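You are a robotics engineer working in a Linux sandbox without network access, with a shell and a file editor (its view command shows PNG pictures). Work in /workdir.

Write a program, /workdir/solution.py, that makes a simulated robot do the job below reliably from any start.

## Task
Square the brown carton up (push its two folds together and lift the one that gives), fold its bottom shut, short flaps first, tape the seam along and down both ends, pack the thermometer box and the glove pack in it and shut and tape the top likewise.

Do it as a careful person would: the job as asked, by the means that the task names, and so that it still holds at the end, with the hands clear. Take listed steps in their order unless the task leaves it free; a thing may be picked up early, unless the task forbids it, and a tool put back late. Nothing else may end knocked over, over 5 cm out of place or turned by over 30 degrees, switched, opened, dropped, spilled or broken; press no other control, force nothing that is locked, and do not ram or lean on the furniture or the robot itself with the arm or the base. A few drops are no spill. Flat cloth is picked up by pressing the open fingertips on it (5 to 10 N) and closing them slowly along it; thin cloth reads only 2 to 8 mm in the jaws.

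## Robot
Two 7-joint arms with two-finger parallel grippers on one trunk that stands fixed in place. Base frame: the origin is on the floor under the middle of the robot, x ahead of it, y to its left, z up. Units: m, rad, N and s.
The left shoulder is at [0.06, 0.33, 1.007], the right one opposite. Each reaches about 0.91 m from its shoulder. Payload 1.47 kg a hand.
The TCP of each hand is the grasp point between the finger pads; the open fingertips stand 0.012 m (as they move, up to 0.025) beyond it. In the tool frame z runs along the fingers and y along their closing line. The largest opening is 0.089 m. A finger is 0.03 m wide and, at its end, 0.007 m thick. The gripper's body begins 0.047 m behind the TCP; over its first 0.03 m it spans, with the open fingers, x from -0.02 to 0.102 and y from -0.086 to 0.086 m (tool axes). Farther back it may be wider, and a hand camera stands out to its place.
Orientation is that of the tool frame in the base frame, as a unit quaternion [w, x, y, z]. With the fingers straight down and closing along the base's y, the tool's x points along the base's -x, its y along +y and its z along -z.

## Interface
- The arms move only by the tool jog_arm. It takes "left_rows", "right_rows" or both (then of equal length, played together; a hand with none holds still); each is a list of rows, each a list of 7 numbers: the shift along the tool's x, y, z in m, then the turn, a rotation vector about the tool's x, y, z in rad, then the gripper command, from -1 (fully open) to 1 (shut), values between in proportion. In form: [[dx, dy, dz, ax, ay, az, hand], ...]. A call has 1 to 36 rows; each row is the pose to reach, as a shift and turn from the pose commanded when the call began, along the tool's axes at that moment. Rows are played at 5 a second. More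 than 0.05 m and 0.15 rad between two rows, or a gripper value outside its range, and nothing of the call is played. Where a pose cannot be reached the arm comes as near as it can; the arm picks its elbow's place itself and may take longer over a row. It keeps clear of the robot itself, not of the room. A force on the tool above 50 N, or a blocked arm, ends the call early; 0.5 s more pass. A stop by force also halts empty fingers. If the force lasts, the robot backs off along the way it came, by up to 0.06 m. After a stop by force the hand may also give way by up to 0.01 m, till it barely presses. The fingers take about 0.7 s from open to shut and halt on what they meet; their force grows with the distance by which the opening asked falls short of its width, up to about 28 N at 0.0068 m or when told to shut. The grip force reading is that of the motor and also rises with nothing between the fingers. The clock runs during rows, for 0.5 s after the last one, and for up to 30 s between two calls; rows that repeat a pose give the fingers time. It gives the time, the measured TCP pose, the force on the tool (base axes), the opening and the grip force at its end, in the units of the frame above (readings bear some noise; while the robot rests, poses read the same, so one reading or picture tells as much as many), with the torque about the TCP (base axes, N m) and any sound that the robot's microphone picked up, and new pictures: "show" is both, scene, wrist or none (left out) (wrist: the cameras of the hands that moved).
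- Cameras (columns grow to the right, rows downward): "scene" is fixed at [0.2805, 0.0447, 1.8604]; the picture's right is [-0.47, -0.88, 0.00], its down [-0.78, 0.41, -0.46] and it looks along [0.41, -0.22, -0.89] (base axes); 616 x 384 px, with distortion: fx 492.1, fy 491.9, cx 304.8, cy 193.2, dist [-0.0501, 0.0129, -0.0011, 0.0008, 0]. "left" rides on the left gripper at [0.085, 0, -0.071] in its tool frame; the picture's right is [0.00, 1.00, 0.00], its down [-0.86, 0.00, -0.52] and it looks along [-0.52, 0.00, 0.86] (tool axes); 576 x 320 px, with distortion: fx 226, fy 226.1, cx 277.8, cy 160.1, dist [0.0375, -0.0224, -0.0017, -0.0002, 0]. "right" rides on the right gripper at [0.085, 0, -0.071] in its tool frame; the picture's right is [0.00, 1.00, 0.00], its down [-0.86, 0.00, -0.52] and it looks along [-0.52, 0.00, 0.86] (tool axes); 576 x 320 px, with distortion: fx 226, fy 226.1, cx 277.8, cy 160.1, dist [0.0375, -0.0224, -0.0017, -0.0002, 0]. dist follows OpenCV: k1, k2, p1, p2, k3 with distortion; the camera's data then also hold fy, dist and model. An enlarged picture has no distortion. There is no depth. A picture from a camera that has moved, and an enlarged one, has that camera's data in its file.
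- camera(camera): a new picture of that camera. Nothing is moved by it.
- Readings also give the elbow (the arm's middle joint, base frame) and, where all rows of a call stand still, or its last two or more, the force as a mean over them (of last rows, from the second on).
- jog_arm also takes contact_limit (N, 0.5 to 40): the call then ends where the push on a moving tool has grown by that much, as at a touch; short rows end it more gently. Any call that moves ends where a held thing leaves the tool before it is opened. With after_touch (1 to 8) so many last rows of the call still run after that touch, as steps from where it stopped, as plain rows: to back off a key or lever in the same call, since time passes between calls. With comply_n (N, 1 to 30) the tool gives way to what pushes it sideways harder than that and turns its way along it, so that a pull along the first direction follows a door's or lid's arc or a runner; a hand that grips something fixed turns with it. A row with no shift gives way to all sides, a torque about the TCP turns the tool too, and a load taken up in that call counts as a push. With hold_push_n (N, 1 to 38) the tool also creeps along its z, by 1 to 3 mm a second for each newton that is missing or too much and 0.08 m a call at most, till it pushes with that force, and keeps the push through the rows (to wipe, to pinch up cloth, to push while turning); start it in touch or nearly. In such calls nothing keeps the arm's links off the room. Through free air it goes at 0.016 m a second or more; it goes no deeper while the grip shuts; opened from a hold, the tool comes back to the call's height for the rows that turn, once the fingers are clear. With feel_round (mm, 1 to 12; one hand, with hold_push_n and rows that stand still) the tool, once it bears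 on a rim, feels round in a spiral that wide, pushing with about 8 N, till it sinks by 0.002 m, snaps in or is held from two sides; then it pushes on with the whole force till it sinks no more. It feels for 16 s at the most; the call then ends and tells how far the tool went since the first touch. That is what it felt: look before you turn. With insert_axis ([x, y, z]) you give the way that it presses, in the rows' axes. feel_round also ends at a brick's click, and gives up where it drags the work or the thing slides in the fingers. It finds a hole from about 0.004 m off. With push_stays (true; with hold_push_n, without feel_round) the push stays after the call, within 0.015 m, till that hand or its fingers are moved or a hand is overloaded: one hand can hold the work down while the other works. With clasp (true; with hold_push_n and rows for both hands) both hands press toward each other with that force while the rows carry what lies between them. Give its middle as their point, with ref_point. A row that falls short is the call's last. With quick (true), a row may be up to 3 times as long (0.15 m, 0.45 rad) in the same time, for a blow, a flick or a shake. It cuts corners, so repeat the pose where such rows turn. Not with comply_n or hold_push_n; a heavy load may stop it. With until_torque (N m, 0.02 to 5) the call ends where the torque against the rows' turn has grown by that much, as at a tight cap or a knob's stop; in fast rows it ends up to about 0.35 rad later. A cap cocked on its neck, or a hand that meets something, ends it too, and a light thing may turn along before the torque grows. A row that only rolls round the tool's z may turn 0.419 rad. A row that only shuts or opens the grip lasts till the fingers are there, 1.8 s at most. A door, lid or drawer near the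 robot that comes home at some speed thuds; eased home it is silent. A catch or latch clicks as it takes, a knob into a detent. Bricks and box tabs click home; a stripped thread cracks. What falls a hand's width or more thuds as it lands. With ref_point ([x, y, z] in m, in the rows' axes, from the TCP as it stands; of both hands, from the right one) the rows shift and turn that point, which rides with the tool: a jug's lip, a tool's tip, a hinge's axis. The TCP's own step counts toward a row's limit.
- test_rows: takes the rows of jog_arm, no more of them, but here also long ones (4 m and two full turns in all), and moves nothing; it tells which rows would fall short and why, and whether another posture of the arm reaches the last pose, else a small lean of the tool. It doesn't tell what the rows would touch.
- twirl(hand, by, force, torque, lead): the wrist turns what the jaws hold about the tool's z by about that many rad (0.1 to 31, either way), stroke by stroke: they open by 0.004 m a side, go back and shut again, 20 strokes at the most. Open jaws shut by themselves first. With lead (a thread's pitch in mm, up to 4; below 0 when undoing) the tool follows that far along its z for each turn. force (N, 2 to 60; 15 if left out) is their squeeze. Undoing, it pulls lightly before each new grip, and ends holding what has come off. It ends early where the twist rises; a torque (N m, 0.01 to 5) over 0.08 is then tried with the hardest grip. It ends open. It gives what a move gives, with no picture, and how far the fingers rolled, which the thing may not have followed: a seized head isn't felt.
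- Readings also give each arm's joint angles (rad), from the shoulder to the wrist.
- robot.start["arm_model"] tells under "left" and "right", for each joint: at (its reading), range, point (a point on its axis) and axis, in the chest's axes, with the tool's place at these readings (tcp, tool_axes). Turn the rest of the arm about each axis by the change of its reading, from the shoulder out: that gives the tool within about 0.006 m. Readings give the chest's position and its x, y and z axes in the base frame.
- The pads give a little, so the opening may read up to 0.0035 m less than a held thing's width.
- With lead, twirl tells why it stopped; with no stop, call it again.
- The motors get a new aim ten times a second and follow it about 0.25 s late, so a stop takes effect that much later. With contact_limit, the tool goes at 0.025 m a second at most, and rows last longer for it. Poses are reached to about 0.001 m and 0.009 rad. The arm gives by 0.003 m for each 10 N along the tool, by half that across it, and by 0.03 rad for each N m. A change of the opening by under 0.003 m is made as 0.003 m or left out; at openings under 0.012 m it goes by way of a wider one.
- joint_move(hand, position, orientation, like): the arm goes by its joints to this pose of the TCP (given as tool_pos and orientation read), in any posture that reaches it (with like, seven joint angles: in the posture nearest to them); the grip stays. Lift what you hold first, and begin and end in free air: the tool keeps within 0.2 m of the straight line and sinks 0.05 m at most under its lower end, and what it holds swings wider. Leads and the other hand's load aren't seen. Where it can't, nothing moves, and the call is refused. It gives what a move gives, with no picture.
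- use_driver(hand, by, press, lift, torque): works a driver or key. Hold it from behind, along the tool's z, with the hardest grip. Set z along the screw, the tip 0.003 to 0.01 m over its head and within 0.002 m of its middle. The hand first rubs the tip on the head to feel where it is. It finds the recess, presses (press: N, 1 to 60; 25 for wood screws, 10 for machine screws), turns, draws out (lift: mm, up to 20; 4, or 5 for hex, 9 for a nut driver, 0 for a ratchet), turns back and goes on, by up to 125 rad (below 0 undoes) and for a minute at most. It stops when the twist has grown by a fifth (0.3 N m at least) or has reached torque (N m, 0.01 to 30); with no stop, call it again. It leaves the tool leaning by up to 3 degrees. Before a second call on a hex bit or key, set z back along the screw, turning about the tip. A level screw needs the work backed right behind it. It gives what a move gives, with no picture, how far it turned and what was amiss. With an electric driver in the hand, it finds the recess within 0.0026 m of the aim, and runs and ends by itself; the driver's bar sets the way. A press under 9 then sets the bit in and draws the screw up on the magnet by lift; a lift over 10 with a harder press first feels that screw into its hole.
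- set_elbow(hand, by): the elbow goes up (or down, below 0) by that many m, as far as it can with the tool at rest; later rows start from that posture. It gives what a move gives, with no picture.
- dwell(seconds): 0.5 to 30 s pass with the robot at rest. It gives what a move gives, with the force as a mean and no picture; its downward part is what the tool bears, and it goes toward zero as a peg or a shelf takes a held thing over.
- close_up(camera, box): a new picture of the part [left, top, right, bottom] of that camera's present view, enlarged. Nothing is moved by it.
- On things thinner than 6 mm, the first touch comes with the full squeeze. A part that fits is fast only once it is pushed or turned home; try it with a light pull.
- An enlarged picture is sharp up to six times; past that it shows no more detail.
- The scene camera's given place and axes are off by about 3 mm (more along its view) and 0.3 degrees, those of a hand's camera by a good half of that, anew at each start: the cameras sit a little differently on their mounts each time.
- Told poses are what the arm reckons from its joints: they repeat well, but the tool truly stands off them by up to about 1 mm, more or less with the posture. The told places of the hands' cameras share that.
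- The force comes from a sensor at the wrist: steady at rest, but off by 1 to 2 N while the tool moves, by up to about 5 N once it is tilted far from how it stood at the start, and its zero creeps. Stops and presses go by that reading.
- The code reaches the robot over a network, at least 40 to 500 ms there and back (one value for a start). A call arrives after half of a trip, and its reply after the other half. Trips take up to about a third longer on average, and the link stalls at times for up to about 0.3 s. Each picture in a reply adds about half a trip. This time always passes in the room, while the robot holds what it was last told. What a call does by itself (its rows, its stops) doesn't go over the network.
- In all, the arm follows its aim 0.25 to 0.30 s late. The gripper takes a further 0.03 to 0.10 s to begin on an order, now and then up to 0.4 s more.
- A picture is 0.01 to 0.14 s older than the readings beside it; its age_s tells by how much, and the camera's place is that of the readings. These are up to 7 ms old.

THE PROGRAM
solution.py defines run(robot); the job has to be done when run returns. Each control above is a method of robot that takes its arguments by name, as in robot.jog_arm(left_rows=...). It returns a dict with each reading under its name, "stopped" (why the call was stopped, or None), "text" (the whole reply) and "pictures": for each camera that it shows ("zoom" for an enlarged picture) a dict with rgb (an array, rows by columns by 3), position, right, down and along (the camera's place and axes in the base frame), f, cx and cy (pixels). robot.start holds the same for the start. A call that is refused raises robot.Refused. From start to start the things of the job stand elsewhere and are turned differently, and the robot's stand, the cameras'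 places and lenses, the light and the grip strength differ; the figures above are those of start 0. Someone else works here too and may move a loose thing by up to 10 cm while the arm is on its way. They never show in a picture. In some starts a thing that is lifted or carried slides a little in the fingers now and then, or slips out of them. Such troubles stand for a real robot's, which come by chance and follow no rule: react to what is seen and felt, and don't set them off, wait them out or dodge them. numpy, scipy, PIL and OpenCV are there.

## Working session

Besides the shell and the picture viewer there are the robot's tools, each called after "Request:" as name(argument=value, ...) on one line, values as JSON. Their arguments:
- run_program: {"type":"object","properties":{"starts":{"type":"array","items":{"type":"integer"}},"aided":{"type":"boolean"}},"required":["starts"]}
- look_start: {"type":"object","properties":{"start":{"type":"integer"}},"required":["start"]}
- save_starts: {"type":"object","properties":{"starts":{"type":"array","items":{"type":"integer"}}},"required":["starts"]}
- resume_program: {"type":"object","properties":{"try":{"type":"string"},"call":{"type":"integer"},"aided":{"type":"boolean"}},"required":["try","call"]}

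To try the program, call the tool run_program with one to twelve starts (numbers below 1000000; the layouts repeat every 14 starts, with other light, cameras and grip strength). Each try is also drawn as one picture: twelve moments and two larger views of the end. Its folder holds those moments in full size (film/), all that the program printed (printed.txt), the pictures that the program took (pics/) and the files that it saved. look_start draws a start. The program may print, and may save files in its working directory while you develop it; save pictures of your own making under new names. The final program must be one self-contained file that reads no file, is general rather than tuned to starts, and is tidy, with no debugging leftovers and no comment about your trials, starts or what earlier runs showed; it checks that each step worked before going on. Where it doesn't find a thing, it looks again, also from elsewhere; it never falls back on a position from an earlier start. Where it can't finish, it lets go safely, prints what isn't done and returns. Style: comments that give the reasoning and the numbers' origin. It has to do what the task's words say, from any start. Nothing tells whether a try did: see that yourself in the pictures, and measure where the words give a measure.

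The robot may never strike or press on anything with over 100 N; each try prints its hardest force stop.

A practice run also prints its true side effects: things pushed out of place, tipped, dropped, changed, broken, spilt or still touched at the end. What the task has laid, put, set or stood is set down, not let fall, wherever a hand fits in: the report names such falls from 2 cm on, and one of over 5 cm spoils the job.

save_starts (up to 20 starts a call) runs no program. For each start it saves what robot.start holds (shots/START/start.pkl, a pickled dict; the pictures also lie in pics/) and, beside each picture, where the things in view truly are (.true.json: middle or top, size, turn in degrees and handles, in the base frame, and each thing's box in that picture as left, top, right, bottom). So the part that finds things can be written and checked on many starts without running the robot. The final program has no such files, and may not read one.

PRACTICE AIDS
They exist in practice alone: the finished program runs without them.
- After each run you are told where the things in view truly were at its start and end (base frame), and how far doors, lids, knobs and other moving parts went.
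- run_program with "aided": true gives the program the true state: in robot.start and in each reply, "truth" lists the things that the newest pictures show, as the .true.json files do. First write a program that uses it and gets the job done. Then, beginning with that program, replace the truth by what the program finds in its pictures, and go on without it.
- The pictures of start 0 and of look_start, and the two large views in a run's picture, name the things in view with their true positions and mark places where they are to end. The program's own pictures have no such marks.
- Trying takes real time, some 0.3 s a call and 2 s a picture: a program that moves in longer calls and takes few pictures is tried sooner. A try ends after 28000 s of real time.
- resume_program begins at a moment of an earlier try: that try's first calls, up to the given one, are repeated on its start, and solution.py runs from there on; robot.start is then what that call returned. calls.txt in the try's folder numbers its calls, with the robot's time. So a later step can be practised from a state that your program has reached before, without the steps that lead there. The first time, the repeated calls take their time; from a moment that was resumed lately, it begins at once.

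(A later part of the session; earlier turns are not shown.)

```bash
cd /workdir; cat src/a_core.py
```

```text
"""Squares a flat carton up, shuts and tapes its bottom, packs two things in it, and shuts and tapes its top.

The job is a list of steps. Each step first looks at the carton and tells whether its aim is reached; if not, it does
the next thing toward it and is called again. So a thing that was moved, a grip that slipped and a flap that sprang
back are all met in the same way: the hands let go, look, and go on from what is there.

Lengths are in m and forces in N. Angles are in degrees, except those of the joints and of Pose.apart.
"""
import itertools
import math
import re
from typing import NamedTuple

import cv2
import numpy as np
from scipy.ndimage import binary_fill_holes
from scipy.spatial.transform import Rotation

X, Y, Z = np.eye(3)
TABLE = 0.72  # height of the table top
OPEN, SHUT = 0.0887, 0.0  # openings of the jaws
CAMERA = np.array([0.085, 0, -0.071])  # a hand's camera, in the tool frame


class Trouble(Exception):
    """Something did not work."""


class NoWay(Trouble):
    """A hand cannot get to a place."""


# ------------------------------------------------------------------------------------------------------------
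# Geometry
# ------------------------------------------------------------------------------------------------------------

def sin(degrees):
    return math.sin(math.radians(degrees))


def cos(degrees):
    return math.cos(math.radians(degrees))


def unit(v):
    return np.asarray(v, float) / np.linalg.norm(v)


def turn(axis, degrees):
    return Rotation.from_rotvec(unit(axis) * np.radians(degrees)).as_matrix()


def rotvec(R):
    return cv2.Rodrigues(R)[0].ravel()


def heading(degrees):
    return np.array([cos(degrees), sin(degrees), 0.0])


def frame(z, x):
    """Axes with the given z, and with their x as near to the given x as can be."""
    z = unit(z)
    x = unit(x - z * (z @ x))
    return np.column_stack([x, np.cross(z, x), z])


def leaning(toward, degrees, camera):
    """Tool axes with the fingers down, the wrist leaning toward one side and the camera (tool x) toward another."""
    return frame(-Z * cos(degrees) - unit(toward) * sin(degrees), camera)


def corners(xs, ys, zs):
    return np.array([(x, y, z) for x in xs for y in ys for z in zs], float)


class Pose(NamedTuple):
    """A place p with axes, which are the columns of R. Adding a vector shifts it."""
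    p: np.ndarray
    R: np.ndarray

    def __add__(self, shift):
        return Pose(self.p + shift, self.R)

    def __sub__(self, shift):
        return Pose(self.p - shift, self.R)

    def back(self, distance):
        """Drawn back along its z, which for a tool runs along the fingers."""
        return self - distance * self.R[:, 2]

    def about(self, centre, axis, degrees):
        Q = turn(axis, degrees)
        return Pose(centre + Q @ (self.p - centre), Q @ self.R)

    def toward(self, other, share):
        return Pose(self.p + share * (other.p - self.p),
                    self.R @ cv2.Rodrigues(share * rotvec(self.R.T @ other.R))[0])

    def apart(self, other):
        """The distance and the angle (rad) to another pose."""
        return np.linalg.norm(other.p - self.p), np.linalg.norm(rotvec(self.R.T @ other.R))

    def carry(self, points):
        """Points that are given in this pose's frame."""
        return self.p + np.asarray(points) @ self.R.T

    def holding(self, inner):
        """A pose that is given in this pose's frame."""
        return Pose(self.carry(inner.p), self.R @ inner.R)


def put(point, R, on):
    """The tool pose with axes R that brings the tool's own point to the place on."""
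    return Pose(on - R @ np.asarray(point, float), R)


# ------------------------------------------------------------------------------------------------------------
# The robot
# ------------------------------------------------------------------------------------------------------------

EDGE = 0.016  # from a finger's middle to its edge, along the tool's x; a leaning finger touches with that edge


def tip(opening):
    """How far the fingertips stand beyond the TCP. The fingers swing on links, so they reach farther when shut."""
    return float(np.interp(opening, [0, 0.03, 0.045, 0.06, 0.075, OPEN], [0.0245, 0.0245, 0.023, 0.0208, 0.017, 0.012]))


def hand_parts(opening):
    """Convex parts in the tool frame that hold the hand: its body, camera, plug and wrist, and both fingers."""
    half, end = opening / 2, tip(opening)
    knuckle = 0.064 + 0.25 * opening  # 0.086 when open
    finger = ((half, -0.03), (half, end), (half + 0.007, end), (half + 0.034, end - 0.06),
              (knuckle, -0.065), (0, -0.075))
    return [corners((-0.037, 0.037), (-0.05, 0.05), (-0.075, -0.155)),
            corners((0.08, 0.115), (-0.02, 0.02), (-0.07, -0.10)),
            corners((-0.057, -0.03), (-0.017, 0.017), (-0.083, -0.118)),
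            corners((-0.04, 0.04), (-0.04, 0.04), (-0.155, -0.29)),
            *(np.array([(x, side * y, z) for x in (-EDGE, EDGE) for y, z in finger]) for side in (-1, 1))]


class Chain:
    """An arm's kinematics. They serve to begin each stroke in a posture in which no joint will run into its limit."""

    NATURAL = np.array([0, 0.3, 0, 1.3, 0, 1.0, 0])  # elbow and wrist bent, the rolls in the middle of their ranges

    def __init__(self, start, side):
        model = start['arm_model'][side]
        self.chest = Pose(np.array(start['chest position']), np.array(start['chest axes']).T)
        self.at, self.points = np.array(model['at']), np.array(model['point'])
        self.low, self.high = np.array(model['range']).T
        self.axes = np.array([unit(a) for a in model['axis']])
        self.tool = Pose(np.array(model['tcp']), Rotation.from_matrix(np.array(model['tool_axes']).T).as_matrix())

    def forward(self, q):
        """The tool's pose at the joint angles q, and each joint's point and axis."""
        shift, R = self.chest
        points, axes = np.empty((7, 3)), np.empty((7, 3))
        for i, angle in enumerate(q - self.at):
            points[i], axes[i] = R @ self.points[i] + shift, R @ self.axes[i]
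            R = R @ cv2.Rodrigues(self.axes[i] * angle)[0]
            shift = points[i] - R @ self.points[i]
        return Pose(R @ self.tool.p + shift, R @ self.tool.R), points, axes

    def solve(self, pose, q, rounds=60):
        """Joint angles near q that give the pose and keep 0.1 rad off their limits, or None (damped least squares)."""
        low, high = self.low + 0.1, self.high - 0.1
        q = np.clip(q, low, high)
        for _ in range(rounds):
            now, points, axes = self.forward(q)
            miss = np.r_[pose.p - now.p, 0.25 * rotvec(pose.R @ now.R.T)]  # a turn counts at the hand's length
            if miss @ miss < 1e-8:
                return q
            J = np.vstack([np.cross(axes, now.p - points).T, 0.25 * axes.T])
            for _ in range(2):
                step = J.T @ np.linalg.solve(J @ J.T + 1e-4 * np.eye(6), miss)
                stuck = ((q <= low) & (step < 0)) | ((q >= high) & (step > 0))
                if not stuck.any():
                    break
                J[:, stuck] = 0
            q = np.clip(q + step * min(1, 0.4 / (np.abs(step).max() + 1e-9)), low, high)
        return None

    def follow(self, q, poses):
        """The joint angles at each pose if the tool goes straight through them from q without a jump, else None."""
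        postures, last = [], self.forward(q)[0]
        for pose in poses:
            distance, angle = last.apart(pose)
            count = int(max(distance / 0.05, angle / 0.2)) + 1
            for k in range(1, count + 1):
                new = self.solve(last.toward(pose, k / count), q, 25)
                if new is None or np.abs(new - q).max() > 0.8:
                    return None
                q = new
            postures.append(q)
            last = pose
        return np.array(postures)

    def posture(self, poses):
        """The most natural joint angles at the first pose from which the other poses can be followed."""
        seeds = self.NATURAL + np.random.default_rng(0).normal(size=(20, 7)) * [0.5, 0.3, 0.5, 0.4, 1.2, 0.6, 1.5]
        best, lowest = None, np.inf
        for seed in seeds:
            q = self.solve(poses[0], seed)
            path = None if q is None else self.follow(q, poses)
            if path is not None:
                cost = np.mean(((path - self.NATURAL) * [1, 1, 1, 0.5, 0.5, 0.5, 0.4]) ** 2)
                if cost < lowest:
                    best, lowest = q, cost
        if best is None:
            raise NoWay('a place is out of reach')
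        return best


class Hand:
    """One arm. aim is the pose last commanded; the tool stands off it by as much as the arm gives to a push."""

    def __init__(self, rig, side):
        self.rig, self.side = rig, side
        self.chain = Chain(rig.robot.start, side)
        self.aim, self.opening = self.pose, self.width
        self.zero = np.zeros(3)
        self.holds, self.held_width = None, 0.0  # the name and width of what is between the fingers
        self.way_back = []  # poses by which a thing that is carried gets back to the table
        # High, beside the trunk and short of the table: out of the other arm's way and of the cameras' views.
        self.home = Pose(np.array([0.36, 0.42 if side == 'left' else -0.42, 1.08]), frame(-Z, -X))

    def read(self, name):
        return np.array(self.rig.readings[f'{self.side}_{name}'])

    @property
    def pose(self):
        w, x, y, z = self.read('orientation')
        return Pose(self.read('tool_pos'), Rotation.from_quat([x, y, z, w]).as_matrix())

    @property
    def width(self):
        return float(self.read('grip_width'))

    @property
    def joints(self):
        return self.read('joint angles')

    @property
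    def force(self):
        return self.read('wrist_force') - self.zero

    def tare(self):
        """The force sensor's zero creeps and changes with the tilt, so it is taken anew before each touch."""
        self.zero = self.read('wrist_force')

    def arm_parts(self):
        """Convex parts that hold the whole arm, whose links are up to 0.12 thick."""
        joints, thick = self.chain.forward(self.joints)[1], corners(*[(-0.06, 0.06)] * 3)
        return ([np.vstack([a + thick, b + thick]) for a, b in zip(joints, joints[1:])] +
                [self.pose.carry(part) for part in hand_parts(self.width)])

    def points(self, pose):
        """The corners of the hand if it stood at the pose."""
        return pose.carry(np.vstack(hand_parts(self.opening)))

    def move(self, *poses, **options):
        return self.rig.move({self: poses}, **options)

    def jaws(self, opening):
        self.opening, self.holds = opening, None
        self.move(self.aim, rest=3)  # four rows last 0.8 s; the fingers take 0.7 s

    def grip(self, name, width, tolerance):
        """Shuts the jaws; tells whether they have halted on something of that width."""
        self.jaws(SHUT)
        if abs(self.width - width) < tolerance:
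            self.holds, self.held_width = name, self.width
        return self.holds is not None

    def touch(self, goal, force=3.0):
        """Goes slowly toward the goal; tells whether it has met something on the way."""
        return self.move(goal, step=0.003, contact_limit=force)

    def press(self, way, force, stiffness=1500.0):
        """Advances till the tool pushes along way with that force; stiffness (N/m) is that of arm and work together."""
        start = self.aim
        for _ in range(9):
            missing = force + self.force @ way
            if abs(missing) < 0.12 * force:
                return
            goal = self.aim + way * np.clip(missing / stiffness, -0.008, 0.008)
            if (goal.p - start.p) @ way > 0.03:
                raise Trouble(f'the {self.side} hand finds nothing firm to press on')
            self.move(goal, step=0.003, rest=2)

    def rise(self):
        """Goes straight up till the hand is clear of the things on the table, and sets the jaws."""
        height = next((up for up in np.arange(0, 0.2, 0.01) if self.rig.free(self.points(self.aim + up * Z))), 0.2)
        if height or abs(self.width - self.opening) > 0.005:
            self.move(self.aim + height * Z, rest=2)

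    def reaches(self, *poses):
        try:
            self.chain.posture(poses)
        except NoWay:
            return False
        return True

    def go(self, *poses):
        """Travels by the joints to the first pose, in a posture from which the others can be followed."""
        goal = self.chain.posture(poses)
        self.rise()
        for vias in self.detours(goal):
            stops = [self.joints, *vias, goal]
            way = [a + share * (b - a) for a, b in zip(stops, stops[1:]) for share in np.linspace(0.08, 0.92, 12)]
            if all(self.rig.free(self.points(self.chain.forward(q)[0])) for q in way):
                try:
                    for q in vias:
                        self.joint_move(self.chain.forward(q)[0], q)
                    return self.joint_move(poses[0], goal)
                except self.rig.robot.Refused:  # the robot sees that this way meets itself
                    continue
        raise NoWay(f'the {self.side} hand has no free way')

    def detours(self, goal):
        """Lists of postures to pass on the way to the goal: none, then ever higher and nearer ones, then home."""
        yield []
        here, there = self.chain.forward(self.joints)[0], self.chain.forward(goal)[0]
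        for shift in (0.08 * Z, 0.16 * Z - 0.05 * X, 0.2 * Z - 0.15 * X):
            vias = []
            for share in (0.33, 0.67):
                q = self.joints + share * (goal - self.joints)
                vias.append(self.chain.solve(Pose(here.toward(there, share).p + shift, self.chain.forward(q)[0].R), q))
            if all(q is not None for q in vias):
                yield vias
        yield [self.chain.posture([self.home])]

    def joint_move(self, pose, like):
        x, y, z, w = Rotation.from_matrix(pose.R).as_quat().tolist()
        reply = self.rig.take(self.rig.robot.joint_move(hand=self.side, position=pose.p.tolist(),
                                                        orientation=[w, x, y, z], like=like.tolist()))
        self.aim = self.pose if reply['stopped'] else pose
        if reply['stopped']:
            raise Trouble(reply['stopped'])

    def park(self):
        if np.linalg.norm(self.aim.p - self.home.p) > 0.02:
            self.go(self.home)

    def swing(self, *poses):
        """Carries a load straight to the first pose, for a posture from which the others can be followed.

        Through a large turn the tool goes as the joints would take it, since the shortest turn may meet their limits.
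        """
        way = []
        if self.aim.apart(poses[0])[1] > 1:
            start, goal = self.joints, self.chain.posture(poses)
            way = [Pose(self.aim.toward(poses[0], share).p, self.chain.forward(start + share * (goal - start))[0].R)
                   for share in np.linspace(0, 1, 13)[1:-1]]
        self.move(*way, poses[0])


class Rig:
    """Both arms, the newest readings, and the carton as it was last seen or left."""

    def __init__(self, robot):
        self.robot, self.readings = robot, dict(robot.start)
        self.carton = None
        self.hands = self.left, self.right = Hand(self, 'left'), Hand(self, 'right')

    def take(self, reply):
        self.readings.update(reply)
        return reply

    def tare(self):
        for hand in self.hands:
            hand.tare()

    def free(self, points):
        """Whether the points are clear of the carton, of the low things (0.06) and of those at the table's back."""
        x, _, z = points.T
        if np.any((x > 0.44) & (z < TABLE + 0.065)) or np.any((x > 0.9) & (z < TABLE + 0.3)):
            return False
        return self.carton is None or not self.carton.near(points, 0.015)

    def move(self, goals, step=0.04, rest=0, **options):
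        """Moves the hands together, straight through their lists of poses; tells whether a contact limit ended it.

        A row lasts 0.2 s and goes step at most; rest more rows stand still, so that the force is read at rest.
        """
        rows = {hand: [] for hand in goals}
        last = {hand: hand.aim for hand in goals}
        for k in range(max(map(len, goals.values()))):
            ahead = {hand: poses[min(k, len(poses) - 1)] for hand, poses in goals.items()}
            spans = [last[hand].apart(ahead[hand]) for hand in goals]
            count = max(1, *(math.ceil(max(way / step, angle / min(0.12, 12 * step))) for way, angle in spans))
            for hand in goals:
                rows[hand] += [last[hand].toward(ahead[hand], i / count) for i in range(1, count + 1)]
            last = ahead
        return self.play({hand: rows[hand] + [last[hand]] * rest for hand in goals}, options)

    def approach(self, goals, force=8):
        """Moves slowly into a place that ought to be free, and backs out if it is not."""
        starts = {hand: [hand.aim] for hand in goals}
        if self.move(goals, step=0.005, rest=2, contact_limit=force):
            self.move(starts, step=0.02)
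            raise Trouble('something is in the way')

    def play(self, rows, options):
        """Plays lists of poses of equal length, 36 to a call."""
        while any(rows.values()):
            reply = self.take(self.robot.jog_arm(**options, **{
                f'{hand.side}_rows': [[*(hand.aim.R.T @ (pose.p - hand.aim.p)).tolist(),
                                       *rotvec(hand.aim.R.T @ pose.R).tolist(),
                                       max(-1.0, 1 - 2 * hand.opening / OPEN)] for pose in poses[:36]]
                for hand, poses in rows.items()}))
            stop, played = reply['stopped'] or '', 36
            short = [key for key in reply if key.startswith(('left hand', 'right hand'))]  # rows that fell short
            # A stop makes both hands aim at where they are, which would end the press of one that is not moving.
            pressing = {hand: [hand.aim] for hand in self.hands
                        if stop and hand not in rows and hand.aim.apart(hand.pose)[0] > 0.002}
            for hand in self.hands:
                if stop or any(key.startswith(hand.side) for key in short):
                    hand.aim = hand.pose
                elif hand in rows:
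                    hand.aim = rows[hand][:36][-1]
            if pressing:
                self.move(pressing, rest=1)
            self.check_loads()
            if short:
                raise NoWay(f'{short[0]}: {reply[short[0]]}')
            if 'left the tool' in stop:  # also said of empty fingers that come away from what they pressed on
                played = int(re.search(r'row (\d+)', stop).group(1)) if 'row ' in stop else 36
            elif stop and 'contact_limit' in options:
                return True
            elif stop:
                raise Trouble(stop)
            rows = {hand: poses[played:] for hand, poses in rows.items()}
        return False

    def check_loads(self):
        """The jaws go on shutting when what they held is gone."""
        for hand in self.hands:
            if hand.holds and hand.width < 0.4 * hand.held_width:
                name, hand.holds = hand.holds, None
                raise Trouble(f'the {name} has slipped out of the {hand.side} hand')
```

```bash
cd /workdir; cat src/b_things.py src/c_eyes.py
```

```text
# ------------------------------------------------------------------------------------------------------------
# The things
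# ------------------------------------------------------------------------------------------------------------

# The carton's measures: long and short wall from crease to crease, wall height, flap length, card thickness.
LENGTH, WIDTH, WALL, FLAP, CARD = 0.2135, 0.1435, 0.101, 0.07, 0.0035
SLOT = 0.005  # by which a flap ends short of each corner
# Its three attitudes, each named by the height of the face that is shut next: none when it lies on a long wall,
# flap + wall + card when it stands on its open top flaps, wall + card above and below when it stands on its bottom.
LYING, BOTTOM_UP, UPRIGHT = 0.0, 0.1745, 0.106
UNFOLDED, FOLDED = (0, 0, 0, 0), (90, 90, 90, 90)


def slab(a, b, reach):
    """The corners of a piece of card that has the edge a-b and extends from it by the vector reach."""
    half = unit(np.cross(b - a, reach)) * CARD / 2
    return np.array([point + side for point in (a, b, a + reach, b + reach) for side in (half, -half)])


class Carton(NamedTuple):
    """The carton. s runs along its long walls, n is level and a quarter turn to the left of s.

    Standing, s points toward the robot's left shoulder: the near end is at +s, the far end at -s, the left
    wall at -n and the right wall at +n. Lying, s points to the right and the bottom flaps face the robot.
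    """
    centre: np.ndarray  # the point of the table under the middle of the four walls
    yaw: float  # heading of s
    deck: float
    skew: float = 90.0  # angle from the long to the short walls: 2 when flat, 90 when square
    flaps: tuple = UNFOLDED  # inward bends of the upper flaps: left, near, right, far

    @property
    def s(self):
        return heading(self.yaw)

    @property
    def n(self):
        return heading(self.yaw + 90)

    @property
    def body(self):
        """The middle of the four walls, with axes along the long walls, across them and toward the upper flaps."""
        if self.deck == LYING:
            return Pose(self.centre + (WIDTH * sin(self.skew) + CARD) / 2 * Z, np.column_stack([self.s, Z, -self.n]))
        return Pose(self.centre + (self.deck - CARD - WALL / 2) * Z, turn(Z, self.yaw))

    @property
    def play(self):
        """By how much its skew and its flaps may well be off. Flat, they cannot move; taped, it keeps its skew."""
        if self.deck == LYING:
            return (1, 0.1) if self.skew < 5 else (15, 3)
        return (15, 14) if self.deck == BOTTOM_UP else (2, 14)

    def at(self, s, n, z):
        """A point given from the middle of the deck."""
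        return self.centre + s * self.s + n * self.n + (self.deck + z) * Z

    def parts(self):
        across = WIDTH / 2 * heading(self.skew)
        creases = [a * LENGTH / 2 * X + b * across for a, b in ((-1, -1), (1, -1), (1, 1), (-1, 1))]
        pieces = []
        for k, bend in enumerate(self.flaps):
            a, b = creases[k], creases[(k + 1) % 4]
            inward = unit(np.cross(Z, b - a))
            hinge = (WALL / 2 - CARD * (k % 2)) * Z  # the short flaps hinge one card lower, to lie under the long ones
            inset = SLOT * unit(b - a)
            pieces += [slab(a - WALL / 2 * Z, b - WALL / 2 * Z, WALL * Z),
                       slab(a + inset + hinge, b - inset + hinge, FLAP * (cos(bend) * Z + sin(bend) * inward)),
                       slab(a + inset - hinge, b - inset - hinge, FLAP * (inward if self.deck == UPRIGHT else -Z))]
        return self.body.carry(pieces)

    def near(self, points, margin):
        """Whether any of the points comes within margin of the box around the carton."""
        axes = turn(Z, self.yaw)
        own, others = self.parts().reshape(-1, 3) @ axes, points @ axes
        return np.any(np.all((others > own.min(axis=0) - margin) & (others < own.max(axis=0) + margin), axis=1))


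class Pack(NamedTuple):
    """A box to be packed. Its sides and the right half of its top bear its colour, the left half is white."""
    name: str
    colour: str
    length: float
    width: float
    height: float

    def parts(self, lies, eye):
        """The coloured faces that show from the point eye, if the middle of the pack's underside has the pose lies."""
        xs, ys, zs = (-self.length / 2, self.length / 2), (-self.width / 2, self.width / 2), (0, self.height)
        eye = (eye - lies.p) @ lies.R
        faces = [corners(xs, (ys[0], 0), zs[1:])]
        faces += [corners([x], ys, zs) for x in xs if eye[0] / x > 1]
        faces += [corners(xs, [y], zs) for y in ys if eye[1] / y > 1]
        return lies.carry(faces)


PACKS = (Pack('thermometer box', 'teal', 0.17, 0.056, 0.04), Pack('glove pack', 'purple', 0.16, 0.054, 0.038))


def disc(x, y, z, radius):
    return np.array([(x + radius * cos(a), y + radius * sin(a), z) for a in range(0, 360, 10)])


# The tape gun lies on its side. Its own frame has the origin in the handle's middle, x toward the nose, y toward
# the side of the tape roll and the blade, and z along the axes of the roll and the roller.
GUN_HANDLE = corners((-0.054, 0.07), (-0.0097, 0.0097), (-0.015, 0.015))
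GUN_HUB = disc(0.1284, 0.0266, 0.0271, 0.0364)  # the upper face of the roll's core; it and the handle are red
GUN_ROLL = np.vstack([disc(0.1284, 0.0266, z, 0.054) for z in (-0.024, 0.024)])
ROLLER, ROLLER_RADIUS = np.array([0.2352, -0.0326, 0.0]), 0.012
GUN_TAPE = np.vstack([[(0.17, 0.0, z), *disc(*ROLLER[:2], z, ROLLER_RADIUS)] for z in (-0.024, 0.024)])  # its free end
# A gun that has fallen may also stand on its roller or on its roll. For each such turn about its length: the rise
# of its nose and the height of its origin.
GUN_RESTS = {0: (0, 0.029), 90: (7, 0.0165), -90: (22, 0.032)}


def resting_gun(place, yaw, roll):
    rise, height = GUN_RESTS[roll]
    return Pose(np.array([*place[:2], TABLE + height]), turn(Z, yaw) @ turn(Y, -rise) @ turn(X, roll))


# ------------------------------------------------------------------------------------------------------------
# Seeing: a thing is found by fitting the outline of its model to the outline of its colour in a picture
# ------------------------------------------------------------------------------------------------------------

# Hue and its tolerance in degrees, and least saturation, with the table taken as white. The least saturation is
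# about half the thing's own, which puts the outline in the middle of a blurred edge.
COLOURS = {'brown': (30, 16, 0.24), 'red': (0, 13, 0.3), 'orange': (25, 12, 0.35),
           'teal': (188, 22, 0.17), 'purple': (260, 25, 0.15)}


def outside(shapes, pixels):
    """How far the pixels lie outside the union of some convex shapes (negative inside)."""
    distance = np.full(len(pixels), np.inf)
    for shape in shapes:
        hull = shape[cv2.convexHull(shape.astype(np.float32), returnPoints=False).ravel()]
        normals = (np.roll(hull, -1, axis=0) - hull)[:, ::-1] * [1, -1]
        normals /= np.linalg.norm(normals, axis=1, keepdims=True) + 1e-9
        distance = np.minimum(distance, (pixels @ normals.T - np.sum(hull * normals, axis=1)).max(axis=1))
    return distance


def grown(mask, pixels):
    return cv2.dilate(mask.astype(np.uint8), np.ones((2 * pixels + 1,) * 2, np.uint8)) > 0


def slid(lies, x):
    """A pose on the table, varied by three unknowns."""
    return lies.about(lies.p, Z, 15 * x[2]) + 0.03 * np.array([*x[:2], 0])


class View:
    """A picture, freed of its distortion and its colour cast, and doubled in size so that outlines come out finer."""

    def __init__(self, picture, arms=()):
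        self.eye = np.array(picture['position'])
        self.axes = np.column_stack([picture['right'], picture['down'], picture['along']])
        fx, fy = picture['f'], picture.get('fy', picture['f'])
        lens = np.array([[fx, 0, picture['cx']], [0, fy, picture['cy']], [0, 0, 1]])
        self.lens = np.diag([2, 2, 1]) @ lens
        rows, columns = picture['rgb'].shape[:2]
        source = cv2.initUndistortRectifyMap(lens, np.array(picture.get('dist', np.zeros(5)), float), None, self.lens,
                                             (2 * columns, 2 * rows), cv2.CV_32FC1)
        rgb = cv2.remap(cv2.GaussianBlur(picture['rgb'].astype(np.float32), (0, 0), 0.6), *source, cv2.INTER_LINEAR)
        paleness = np.where(rgb.max(axis=2) < 250, rgb.min(axis=2), 0)
        white = rgb[paleness >= np.percentile(paleness, 88)].mean(axis=0)
        self.rgb = rgb / (white + 1e-3)
        self.hue, self.saturation, self.value = cv2.split(cv2.cvtColor(self.rgb, cv2.COLOR_RGB2HSV))
        # Nothing is known behind the black fingers, behind the arms and beyond the picture's edge.
        # A thin black line is a gap and hides nothing.
        black = grown(~grown(~grown(self.value < 0.13, 2), 7), 5)
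        self.hidden = black | self.drawn(arms)
        self.hidden[[0, -1]] = self.hidden[:, [0, -1]] = True

    def project(self, points):
        seen = (points - self.eye) @ self.axes @ self.lens.T
        return seen[..., :2] / np.maximum(seen[..., 2:], 0.01)

    def on_level(self, pixels, z):
        """The points at height z that show at these pixels."""
        rays = np.column_stack([pixels, np.ones(len(pixels))]) @ np.linalg.inv(self.lens).T @ self.axes.T
        return self.eye + rays * (z - self.eye[2]) / np.minimum(rays[:, 2:], -1e-3)

    def drawn(self, parts):
        """The pixels that some convex parts cover; parts that reach behind the camera are left out."""
        mask = np.zeros(self.value.shape, np.uint8)
        for part in parts:
            if np.all((part - self.eye) @ self.axes[:, 2] > 0.02):
                cv2.fillConvexPoly(mask, cv2.convexHull(self.project(part).round().astype(np.int32)), 1)
        return mask > 0

    def coloured(self, colour):
        hue, tolerance, saturation = COLOURS[colour]
        mask = (np.abs((self.hue - hue + 180) % 360 - 180) < tolerance) & (self.saturation > saturation) & ~self.hidden
        if colour == 'brown':  # green is at most 0.88 of red on card, even in the shade, and at least 0.91 on the floor
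            mask &= self.rgb[..., 1] < 0.895 * self.rgb[..., 0]
        return cv2.morphologyEx(mask.astype(np.uint8), cv2.MORPH_OPEN, np.ones((3, 3), np.uint8)) > 0

    def patch(self, colour, z, reach, around, within):
        """The largest patch of a colour whose middle, taken at height z, lies within a distance of the point around,
        together with the patches in its reach. Gives its pixels, its middle and the heading of its long axis."""
        _, labels, stats, middles = cv2.connectedComponentsWithStats(self.coloured(colour).astype(np.uint8))
        places = self.on_level(middles, z)
        areas = stats[:, cv2.CC_STAT_AREA] * (np.linalg.norm((places - around)[:, :2], axis=1) < within)
        areas[0] = 0
        if areas.max() < 150:
            return None
        in_reach = np.linalg.norm(places - places[areas.argmax()], axis=1) < reach
        mask = (in_reach & (areas > 0.06 * areas.max()))[labels]
        points = self.on_level(np.argwhere(mask)[::5, ::-1], z)
        x, y = np.linalg.eigh(np.cov(points[:, :2].T))[1][:, 1]
        return mask, points.mean(axis=0), np.degrees(np.arctan2(y, x))

    def fit(self, mask, guesses, varied, unknowns, parts):
        """The variation of one of the guesses whose convex parts have the mask's outline, or None.

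        varied(guess, x) varies a guess by some unknowns, scaled so that 1 is a change that may well be.
        """
        # Slots, creases and lettering inside a patch are no outline.
        mask = cv2.morphologyEx(mask.astype(np.uint8), cv2.MORPH_CLOSE, np.ones((7, 7), np.uint8)) > 0
        outline = np.argwhere(mask & grown(~mask, 1) & ~grown(self.hidden, 4))[:, ::-1].astype(float)
        if len(outline) < 80:
            return None
        outline = outline[::len(outline) // 400 + 1]
        unity = np.eye(unknowns + 1)
        best, least = None, np.inf
        for guess in guesses:
            def misses(x):  # one more unknown lets blur thicken or thin the whole patch, by about a pixel
                return outside(map(self.project, parts(varied(guess, x[:-1]))), outline) - x[-1]

            # Gauss-Newton steps that heed ever nearer points only (scale, in pixels), so that stray edges drop out.
            x = np.zeros(unknowns + 1)
            for scale in (60, 40, 30, 20, 14, 10, 7, 5, 4, 3, 3):
                miss, prior = misses(x), 4 * scale ** 2
                slopes = np.column_stack([misses(x + 0.001 * way) - miss for way in unity]) / 0.001
                weighted = slopes.T / (1 + (miss / scale) ** 2) ** 2
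                x -= np.linalg.solve(weighted @ slopes + prior * unity, weighted @ miss + prior * x)
            found = varied(guess, x[:-1])
            drawn = self.drawn(parts(found)) & ~self.hidden
            strays = np.mean(1 - 1 / (1 + (misses(x) / 3) ** 2))
            empty, spilt = np.sum(drawn & ~mask) / (drawn.sum() + 1), np.mean(~grown(drawn, 3)[mask])
            # Lettering and glare leave up to two fifths of a pack's faces empty.
            if strays < 0.6 and empty < 0.45 and spilt < 0.15 and strays + empty + spilt < least:
                best, least = found, strays + empty + spilt
        return best

    def table_edge(self):
        """The x of the table's near edge, where the dark floor gives way to the pale top."""
        xs = np.arange(0.38, 0.66, 0.002)
        grid = corners(xs, np.linspace(-0.6, 0.2, 41), [TABLE]).reshape(len(xs), -1, 3)
        u, v = self.project(grid).astype(np.float32).T
        seen = cv2.remap(np.where(self.hidden, np.nan, self.value).astype(np.float32), u, v, cv2.INTER_NEAREST,
                         borderValue=np.nan)
        rises = np.nansum(np.clip(seen[:, 4:] - seen[:, :-4], 0, 0.3), axis=0)
        return xs[2 + rises.argmax()] if rises.max() > 2 else None

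    def carton(self, like, *others):
        """The carton, which is expected to be like the first one given, but may have the shape of the others."""
        patch = self.patch('brown', like.body.p[2], 0.16, like.centre, 0.3)
        if patch is None:
            return None
        mask, middle, long_axis = patch
        if like.deck == UPRIGHT:  # what lies in it makes no hole
            mask = binary_fill_holes(mask)

        def varied(box, x):
            skew, bend = box.play
            return Carton(box.centre + 0.05 * np.array([*x[:2], 0]), box.yaw + 20 * x[2], box.deck,
                          box.skew + skew * x[3], tuple(box.flaps + bend * x[4:]))

        # It is looked for both where it is expected and where the patch is, in case it has been moved.
        guesses = [like, *others]
        guesses += [box._replace(centre=np.array([*middle[:2], TABLE]),
                                 yaw=box.yaw + (long_axis - box.yaw + 90) % 180 - 90) for box in guesses]
        return self.fit(mask, guesses, varied, 8, Carton.parts)

    def tape(self, box, s, z):
        """How much more the red exceeds the green on the carton's middle line, at this place, than beside it.

        That is about 1 on bare card and 2 on the brown tape, and white glare leaves it alone.
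        """
        def warmth(ns):
            u, v = self.project(np.array([box.at(s, n, z) for n in ns])).astype(np.float32).T
            red, green, _ = np.median(cv2.remap(self.rgb, u, v, cv2.INTER_LINEAR).reshape(-1, 3), axis=0)
            return red - green

        beside = np.linspace(0.034, 0.054, 5)  # the tape is 0.048 wide
        return warmth(np.linspace(-0.014, 0.014, 9)) / warmth([*beside, *-beside])

    def taped(self, box):
        """Whether tape shows on most of the seam."""
        return np.median([self.tape(box, s, 0) for s in np.linspace(-0.09, 0.09, 7)]) > 1.5

    def packed(self, box, pack):
        """Whether the pack's colour shows in the carton's mouth, on an eighth or more of the 4800 pixels of its top."""
        mouth = [box.at(s * LENGTH / 2, n * WIDTH / 2, 0) for s in (-1, 1) for n in (-1, 1)]
        return np.sum(self.coloured(pack.colour) & self.drawn([np.array(mouth)])) > 600

    def pack(self, pack):
        """The pose of the middle of the pack's underside, with x pointing away from the robot."""
        patch = self.patch(pack.colour, TABLE + pack.height, 0.14, 0.7 * X, 0.4)
        if patch is None:
            return None
        mask, middle, long_axis = patch

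        def lettering(lies):  # the white half bears some, the table on the other side of the coloured half doesn't
            half = self.drawn([lies.carry(corners((-0.07, 0.07), (0.005, 0.022), [pack.height]))])
            detail = np.abs(cv2.Laplacian(cv2.GaussianBlur(self.value, (0, 0), 2), cv2.CV_32F))
            return detail[half & ~self.hidden & ~mask].sum()

        guesses = [Pose(middle + pack.width / 4 * heading(yaw + 90) - pack.height * Z, turn(Z, yaw))
                   for yaw in (long_axis, long_axis + 180)]
        fits = [self.fit(mask, [guess], slid, 3, lambda lies: pack.parts(lies, self.eye)) for guess in guesses]
        lies = max((found for found in fits if found is not None), key=lettering, default=None)
        return None if lies is None else lies if lies.R[0, 0] > 0 else lies.about(lies.p, Z, 180)

    def held_pack(self, pack, middle, along):
        """By how much a pack in the jaws lies farther along than it should, if the middle of its top is at middle.

        Its far end shows this. Gives None if that is not seen; it nears the picture's top at about 0.012.
        """
        pixels = np.argwhere(self.coloured(pack.colour))[:, ::-1]
        points = self.on_level(pixels, middle[2]) - middle
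        own = np.abs(points @ np.cross(Z, along)) < pack.width / 2
        if own.sum() < 500 or np.percentile(pixels[own, 1], 0.3) < 15:
            return None
        return np.percentile(points[own] @ along, 99.7) - pack.length / 2

    def gun(self):
        """The pose of the tape gun on the table."""
        patch = self.patch('red', TABLE + 0.05, 0.2, np.array([0.7, -0.5, 0]), 0.4)
        if patch is None:
            return None
        mask, middle, long_axis = patch
        # The red parts' middle lies 0.08 ahead of the handle's, and their long axis 12 degrees left of it.
        guesses = [resting_gun(middle - 0.08 * heading(yaw), yaw - 12, 0) for yaw in (long_axis, long_axis + 180)]
        lies = self.fit(mask, guesses, slid, 3, lambda lies: [lies.carry(GUN_HANDLE), lies.carry(GUN_HUB)])
        if lies is not None or (tape := self.patch('orange', TABLE + 0.09, 0.16, middle, 0.25)) is None:
            return lies
        # If it stands, little of the hub shows, and the tape has to tell on what.
        yaw = long_axis if heading(long_axis) @ (tape[1] - middle) > 0 else long_axis + 180
        guesses = [resting_gun(middle - 0.03 * heading(yaw), yaw, roll) for roll in (90, -90)]
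        return self.fit(mask | tape[0], guesses, slid, 3,
                        lambda lies: [lies.carry(part) for part in (GUN_HANDLE, GUN_ROLL, GUN_TAPE)])

    def held_gun(self, tool, grip):
        """The tool's pose in the frame of the gun that it holds, which may have sagged or slid from the pose grip."""
        def varied(pose, x):
            return pose.about(pose.p, Y, 6 * x[3]) + x[:3] * [0.01, 0.002, 0.002]

        def hub(pose):
            return [tool.carry((GUN_HUB - pose.p) @ pose.R)]

        # The hub fills half the picture's height. The handle is left out: the fingers' shine spoils its outline.
        _, labels = cv2.connectedComponents(self.coloured('red').astype(np.uint8))
        counts = np.bincount(labels[self.drawn(hub(grip))], minlength=2)
        return self.fit(labels == 1 + counts[1:].argmax(), [grip], varied, 4, hub)


def looking(place, side, slant, distance, camera):
    """The tool pose for a view of a place from some side, slanted off the vertical, with the camera toward camera.

    The camera looks 31 degrees off the fingers; 23 put the place in the half of the picture that they leave free.
    """
    back = sin(slant) * unit(side) + cos(slant) * Z
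    return put(CAMERA, frame(-back, camera) @ turn(Y, 23), place + distance * back)


class Eyes:
    """The cameras. latest is the view that was taken last."""

    def __init__(self, rig):
        self.rig, self.latest = rig, None

    def view(self, camera):
        picture = self.rig.take(self.rig.robot.camera(camera=camera))['pictures'][camera]
        arms = [part for hand in self.rig.hands if hand.side != camera for part in hand.arm_parts()]
        self.latest = View(picture, arms)
        return self.latest

    def seek(self, name, hand, place, find, side=180):
        """What find makes of the first view of the place in which it finds anything.

        The hand looks from that side and from either side of it, from 0.45 away, where its camera sees a metre of
        the table. Then the fixed camera, which is coarser, has its turn.
        """
        hand.opening = OPEN
        for aside, slant in ((0, 24), (-40, 30), (40, 30)):
            try:
                hand.go(looking(place, heading(side + aside), slant, 0.45, heading(side + aside)))
            except NoWay:
                continue
            if (found := find(self.view(hand.side))) is not None:
                return found
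        hand.park()
        if (found := find(self.view('scene'))) is None:
            raise Trouble(f'the {name} is not to be seen')
        return found
```

```bash
cd /workdir; sed -n 1,330p src/d_job.py
```

```text
# ------------------------------------------------------------------------------------------------------------
# The job
# ------------------------------------------------------------------------------------------------------------

# The parts of the table at which a camera is pointed first; each view covers 0.3 and more around them.
PACK_AREA, CARTON_AREA, GUN_AREA = np.array([(0.68, 0.07, TABLE), (0.65, -0.25, TABLE), (0.72, -0.58, TABLE)])

# The tool's pose in the gun's frame: the jaws take the handle near the frame and lean back along it by 46 degrees,
# just short of where the palm meets it. That lean lets the right wrist follow the gun all round the carton.
GUN_GRIP = Pose(np.array([0.045, 0, 0.005]), frame((sin(46), 0, -cos(46)), X))


class Job:
    """Its steps return True when they see that their aim is reached; otherwise they work toward it."""

    def __init__(self, robot):
        self.rig = Rig(robot)
        self.left, self.right = self.rig.hands
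        self.eyes = Eyes(self.rig)
        self.edge = None  # x of the table's near edge
        self.gun_place = None  # where the tape gun belongs, while it is away from there
        self.fold_heights = itertools.cycle((0, 0.001, -0.001, 0.002))  # the arm's own error is about 0.001

    @property
    def box(self):
        return self.rig.carton

    @box.setter
    def box(self, carton):
        self.rig.carton = carton

    def steps(self):
        """Each step with the number of rounds that it may take: those it needs, and three or more for troubles."""
        return [('square the carton up', self.square_up, 14),
                ('shut and tape its bottom', self.shut, 6),
                ('turn it over', self.turn_over, 6),
                ('pack the thermometer box', lambda: self.put_in(PACKS[0], 0), 6),
                ('pack the glove pack', lambda: self.put_in(PACKS[1], PACKS[0].height), 6),
                ('shut and tape its top', self.shut, 7),
                ('put the tape gun back', self.stow_gun, 4)]

    def at_work(self, skew=90):
        """The standing carton at the place where it is worked on.

        That is as near as the table's edge allows, and between the packs and the gun. Its seam points at the left
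        shoulder, so that the left hand can hold it from one end while the right one tapes it from the side.
        A skewed carton is longer and stands a little nearer, to keep its right flap in reach.
        """
        centre = np.array([max(0.605, self.edge + 0.095), -0.19, TABLE]) + 0.05 * cos(skew) * heading(154)
        return Carton(centre, 154, self.box.deck or BOTTOM_UP, skew, self.box.flaps)

    def find_carton(self, *others):
        """Looks for the carton near where it was left. It may also have the shape of the others."""
        like = self.box
        if not self.left.holds:
            self.left.park()
        side = 180 if like.deck == LYING else like.yaw  # along the seam, no wall is seen edge-on
        self.box = self.eyes.seek('carton', self.right, like.body.p, lambda view: view.carton(like, *others), side)
        return self.box

    # Squaring up --------------------------------------------------------------------------------------------

    def square_up(self):
        if self.edge is None:
            self.box = Carton(CARTON_AREA, -90, LYING, 2)
            self.left.park()
            self.edge = self.eyes.seek('table', self.right, self.box.centre - 0.05 * X, View.table_edge)
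        # Both hands reach the folds here, and the walls lie wholly on the table.
        flat = Carton(np.array([max(0.605, self.edge + 0.07), -0.27, TABLE]), -90, LYING, 2)
        box = self.find_carton(flat, flat._replace(skew=40), self.at_work(45))
        if box.deck == BOTTOM_UP:
            return self.set_square(box)
        if box.skew > 25:
            self.stand(box)
        elif np.linalg.norm(box.centre - flat.centre) > 0.025 or abs(box.yaw - flat.yaw) > 7:
            self.drag(box, flat)
        else:
            self.push_folds(box)
        return False

    def drag(self, box, goal):
        """Slides the flat carton under both open fingertips, which hold it better than the table does."""
        right = self.right
        start, end = (put((0, 0, tip(OPEN)), frame(-Z, -flat.n), flat.centre + 2 * CARD * Z) for flat in (box, goal))
        right.go(start + 0.08 * Z, start, end)
        right.move(start + 0.008 * Z, step=0.02, rest=2)
        right.tare()
        right.press(-Z, 12, 2200)
        # If it has been moved meanwhile, the planned stroke could take it over the table's edge.
        seen = self.eyes.view('scene').carton(box)
        if seen is not None and np.linalg.norm(seen.centre - box.centre) > 0.03:
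            box = seen
        right.move(right.aim.about(box.centre, Z, goal.yaw - box.yaw) + (goal.centre - box.centre), step=0.008, rest=1)
        self.box = goal

    def push_folds(self, box):
        """Pushes the flat carton's two folds together and lifts the right one, which gives.

        The left fold ends a long wall that lies on the table, and stays down against the left fingers. The right
        fold ends a short wall, and rises on a circle round that wall's other crease. The hands aim closer together
        than the folds are, by overlap, so that the arms' give keeps up a push of 5 to 15 N.
        """
        left, right, s = self.left, self.right, box.s
        left.opening = right.opening = 0.045  # two fingertips on each fold, so that the carton cannot turn
        span = LENGTH + WIDTH - 2 * CARD
        lead = (-EDGE, 0, tip(0.045))
        stop = put(lead, leaning(-s, 5, -s), box.centre - span / 2 * s + CARD * Z)
        push = put(lead, leaning(s, 13, s), box.centre + span / 2 * s + (0.0092 + next(self.fold_heights)) * Z)

        def lifted(angle, overlap):
            return push + (WIDTH - CARD) * ((cos(angle) - 1) * s + (sin(angle) - sin(2)) * Z) - overlap / 2 * s

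        left.go(stop - 0.012 * s + 0.08 * Z, stop, stop + 0.2 * Z)
        right.go(push + 0.012 * s + 0.08 * Z, push, lifted(86, 0.012))
        for height, step in ((0.02, 0.04), (0, 0.01)):
            self.rig.move({left: [stop - 0.012 * s + height * Z], right: [push + 0.012 * s + height * Z]}, step, rest=1)
        self.rig.tare()
        self.rig.move({left: [stop + 0.003 * s], right: [push - 0.003 * s]}, step=0.003, rest=2)
        self.rig.move({left: [stop + 0.006 * s + 0.006 * Z, stop + 0.014 * s + 0.006 * Z],
                       right: [lifted(4.5, 0.012), lifted(4.5, 0.028)]}, step=0.002, rest=2)
        # The left hand leans ever farther back, out of the way of the wall that rises in front of it.
        for angle, overlap, lean in ((10, 0.028, 5), (20, 0.028, 5), (30, 0.024, 5), (45, 0.018, 5),
                                     (60, 0.014, 10), (74, 0.013, 17), (86, 0.013, 17)):
            self.rig.move({left: [put(lead, leaning(-s, lean, -s), stop.carry(lead) + overlap / 2 * s + 0.003 * Z)],
                           right: [lifted(angle, overlap)]}, step=0.008, rest=1)
            if not 1.5 < right.force @ s < 26:  # the fold has slipped off the fingers, or it does not give
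                break
        # The creases spring back by some 46 degrees; the right hand follows them, so that nothing snaps.
        self.rig.move({left: [left.aim - 0.004 * s], right: [lifted(min(angle, 60), 0.008), lifted(min(angle, 40), 0)]},
                      step=0.01)
        self.rig.move({left: [left.aim - 0.02 * s], right: [right.aim + 0.03 * s]}, step=0.01)
        self.rig.move({left: [left.aim + 0.16 * Z], right: [right.aim + 0.08 * Z]})
        self.box = box._replace(skew=40, centre=box.centre - WIDTH / 2 * (1 - cos(40)) * s)

    @staticmethod
    def pinching(box, side, along, bend):
        """The pose for pinching the upper long flap on the left (side -1) or right (1), along from its middle.

        The hand leans toward the near end, in the flap's plane; the fingertips reach halfway down to the crease.
        """
        hinge = side * WIDTH / 2 * heading(box.skew) + WALL / 2 * Z
        pose = Pose(hinge + along * X + 0.045 * Z, leaning(X, 35 if side > 0 else 40, -X))
        return box.body.holding(pose.about(hinge, side * X, bend))

    def pinch(self, goals):
        self.rig.move({hand: [pose.back(0.07)] for hand, pose in goals.items()}, step=0.02)
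        self.rig.approach({hand: [pose] for hand, pose in goals.items()}, 10)  # brushing a short flap takes up to 8 N
        if not all(hand.grip('flap', CARD, 0.002) for hand in goals):
            self.unpinch(*goals)
            raise Trouble('no flap is between the fingers')

    def unpinch(self, *hands):
        for hand in hands:
            hand.jaws(0.025)
        self.rig.move({hand: [hand.aim.back(0.08)] for hand in hands}, step=0.02)

    def stand(self, box):
        """Lifts the half-open carton by a bottom flap and stands it, bottom up, at the work place."""
        right = self.right
        standing = self.at_work(box.skew)
        grip, goal = (self.pinching(shape, 1, 0.01, box.flaps[2]) for shape in (box, standing))
        right.opening = 0.03
        right.go(grip.back(0.1) + 0.1 * Z, grip.back(0.07), grip, grip + 0.25 * Z)
        self.pinch({right: grip})
        right.move(grip + 0.25 * Z, step=0.03)  # high enough for its 0.24 from flap to flap to swing down
        right.swing(goal + 0.12 * Z, goal)
        right.move(goal + 0.025 * Z, step=0.02, rest=2)
        right.touch(goal - 0.01 * Z)
        self.unpinch(right)
        self.box = standing

    def set_square(self, box):
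        """Tells whether the carton stands square at the work place; if not, puts that right by its long flaps.

        The creases spring back by some 46 degrees, so they are bent by as much past square. From a narrow skew the
        hands would meet if they gripped where that needs them; then they grip farther apart and go half the way.
        """
        work, square = self.at_work(box.skew), abs(box.skew - 90) < 8
        if square and np.linalg.norm(box.centre - work.centre) < 0.015 and abs(box.yaw - work.yaw) < 5:
            return True
        grips, peak = ((0.006, -0.038), 110) if box.skew < 55 else ((0.035, 0.015), 137)
        skews = () if square else (*np.linspace(box.skew, peak, 8), peak, *np.linspace(peak, peak - 48, 5))
        way = [box, work, *map(self.at_work, skews)]
        # Holding the flaps at least 4 degrees out keeps the wrists 0.02 apart.
        paths = {hand: [self.pinching(shape, side, along, min(box.flaps[1 + side], -4)) for shape in way]
                 for hand, side, along in zip((self.right, self.left), (1, -1), grips)}
        for hand, path in paths.items():
            hand.opening = 0.032
            hand.go(path[0].back(0.09) + 0.02 * Z, *path)
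        self.pinch({hand: path[0] for hand, path in paths.items()})
        # Lifted a little, it cannot trip over the flaps that it stands on.
        self.rig.move({hand: [pose + 0.008 * Z for pose in path] for hand, path in paths.items()}, step=0.008, rest=1)
        self.rig.move({hand: path[-1:] for hand, path in paths.items()}, step=0.004)
        self.box = way[-1]
        self.unpinch(*paths)
        return False

    # Shutting and taping ------------------------------------------------------------------------------------

    def shut(self):
        """Folds the upper flaps in and tapes them. Let go untaped, the long flaps spring back to about 50 degrees."""
        sprung = [self.box._replace(flaps=(50, 88, right, 88)) for right in (50, 0)] if self.box.flaps[0] > 25 else []
        box = self.find_carton(*sprung)
        if box.flaps[0] > 25 and self.eyes.latest.taped(box) and self.sealed(box):
            return True
        if box.flaps[0] < 25:
            if not self.set_square(box):
                return False
            self.fold_short_flaps(box)
            self.fold_left_flap(box)
        self.fold_right_flap(box)
        self.fetch_gun()
        self.tape(self.box)
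        self.box = self.box._replace(flaps=FOLDED)
        self.left.park()
        self.set_down(self.right)
        self.gun_place = None
        return False

    def sealed(self, box):
        """Whether tape shows all along the seam and 0.03 down both ends. Each hand looks at the half on its side."""
        for hand, end, side, camera in ((self.right, -1, 1.2 * box.n - box.s, X), (self.left, 1, box.s, box.s)):
            hand.opening = OPEN
            hand.go(looking(box.at(end * LENGTH / 2, 0, -0.02), side, 40, 0.24, camera))
            view = self.eyes.view(hand.side)
            hand.park()
            seen = view.carton(box) or box
            places = [(s, 0) for s in np.arange(0.01, 0.1, 0.02)] + [((LENGTH + CARD) / 2, -z) for z in (0.012, 0.03)]
            if min(view.tape(seen, end * s, z) for s, z in places) < 1.22:  # low, as an end wall may be in the shade
                return False
        return True

    def fold_short_flaps(self, box):
        """Pushes both short flaps in; the right hand stays on the far one and so holds the carton.

        The fingertips follow arcs round the creases, given by how far inside the wall and how high they are. They
        keep 0.024 right of the seam, where the left flap will not come down on them.
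        """
        left, right, s, n = self.left, self.right, box.s, box.n

        def near(x, z):
            return put((0, 0, tip(SHUT)), leaning(s, 55, -n), box.at(LENGTH / 2 - x, 0.024, z - 0.005))

        def far(x, z):  # the far finger of the open jaws does it, which keeps the hand within reach
            return put((0, -OPEN / 2, tip(OPEN)), frame(-Z, n), box.at(x - LENGTH / 2, 0.024, z - 0.005))

        left.opening, right.opening = SHUT, OPEN
        right.go(far(-0.02, 0.1), far(-0.02, 0.05), far(0.06, 0))
        left.go(near(-0.05, 0.09), near(-0.03, 0.05), near(0.03, 0))
        self.rig.approach({left: [near(-0.026, 0.05)], right: [far(-0.02, 0.05)]})
        self.rig.tare()
        self.rig.move({left: [near(-0.006, 0.05), near(0.01, 0.045), near(0.025, 0.034)],
                       right: [far(0.0, 0.048), far(0.015, 0.042), far(0.03, 0.03)]}, step=0.008, rest=1)
        left.move(near(0.032, 0.018), near(0.033, 0.0), step=0.008, rest=1)
        right.move(far(0.042, 0.016), far(0.054, 0.005), far(0.06, -0.006), step=0.008, rest=2)
        self.box = box._replace(flaps=(box.flaps[0], 47, box.flaps[2], 47))
        if min(left.force @ Z, right.force @ Z) < 1.5:  # a folded flap pushes up with about 4 N
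            raise Trouble('a short flap is not under the fingers')
        left.move(near(0.02, 0.02), near(-0.05, 0.09), step=0.015, rest=1)

    @staticmethod
    def folding(box, angle):
        """The pose for holding the near end of the left flap when that is bent in by the angle."""
        hinge = box.at(0, -WIDTH / 2, -0.001)
        return Pose(hinge + 0.085 * box.s + 0.047 * Z, leaning(box.s, 70, box.s)).about(hinge, -box.s, angle)

    def fold_left_flap(self, box):
        """Brings the left flap down over the short ones and holds it there, which frees the right hand."""
        left, right = self.left, self.right
        arc = [self.folding(box, angle) for angle in np.linspace(box.flaps[0], 70, 9)]
        left.opening = 0.04
        left.go(arc[0].back(0.08), *arc)
        self.pinch({left: arc[0]})
        left.move(*arc[1:], step=0.008, rest=1)
        self.box = box._replace(flaps=(40, 88, box.flaps[2], 88))
        right.move(right.aim + 0.05 * Z, step=0.015)
        right.opening = SHUT
        right.move(right.aim + 0.05 * Z)

    def fold_right_flap(self, box):
        """Pushes the right flap down. The left hand then takes over, with a fingertip on each long flap."""
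        left, right, s, n = self.left, self.right, box.s, box.n

        def push(x, z):  # leaning away from the left hand
            fingers = leaning(n - 0.7 * s, 25, n)[:, 2]
            return put((0, 0, tip(SHUT)), frame(fingers, np.cross(s, fingers)), box.at(-0.03, WIDTH / 2 - x, z))

        def hold(across, z):  # at the near end, leaning away from where the tape begins
            return put((EDGE, 0, tip(0.04)), leaning(s, 30, s), box.at(0.07, across, z))

        if not left.holds:
            right.opening = SHUT
            right.go(push(-0.06, 0.11), push(0.042, 0.006))
        right.move(push(-0.06, 0.11), push(-0.055, 0.055), rest=1)
        arc = ((-0.02, 0.055), (-0.005, 0.052), (0.01, 0.044), (0.02, 0.034), (0.03, 0.022), (0.038, 0.012),
               (0.042, 0.006))
        right.move(*(push(x, z) for x, z in arc), step=0.008, rest=1)
        self.box = box._replace(flaps=(45, 88, 45, 88), centre=box.centre - 0.005 * n)  # the push shifts it that far
        if left.holds:
            left.move(self.folding(box, 55), self.folding(box, 40), step=0.008)
            self.unpinch(left)
        left.opening = 0.04
        left.go(hold(-0.03, 0.085) + 0.04 * s, hold(0, 0))
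        left.move(hold(-0.022, 0.065), rest=2)
        left.tare()
        left.move(hold(-0.016, 0.04), hold(-0.008, 0.02), hold(0, 0.002), step=0.008, rest=2)
        left.press(-Z, 14)  # the flaps take half; the rest holds the carton on the table against the roller's push
        if left.pose.p[2] > hold(0, 0.008).p[2]:
            raise Trouble('the long flaps do not go down')
        right.move(push(0.03, 0.03), push(-0.03, 0.1), step=0.015)

    def fetch_gun(self):
        lies = self.take(self.right, 'tape gun', GUN_AREA, View.gun, lambda lies: lies.holding(GUN_GRIP),
                         self.ready_gun, 0.06, 0.022)
        self.gun_place = self.gun_place or lies
        self.plan_return(GUN_GRIP)
        self.right.move(self.right.aim + 0.15 * Z, step=0.02, rest=2)

    def ready_gun(self, lies, grip):
        """A fall may leave the gun standing, or with its handle where the hand cannot get at it."""
        right, hub = self.right, lies.carry(GUN_HUB.mean(axis=0))
        if lies.R[2, 2] < 0.5:
            self.lay_gun_over(lies)
        elif self.box.near(right.points(grip), 0.015) or not right.reaches(grip + 0.11 * Z, grip):
            # The fingertips stand on the roll, on either side of the hub, and turn the nose away from the robot.
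            inward = (right.chain.points[0] - hub) * (X + Y)
            top = put((-EDGE, 0, tip(0.08)), leaning(inward, 40, -inward), hub)
            right.opening, angle = 0.08, np.clip(-np.degrees(rotvec(lies.R)[2]), -35, 35)
```

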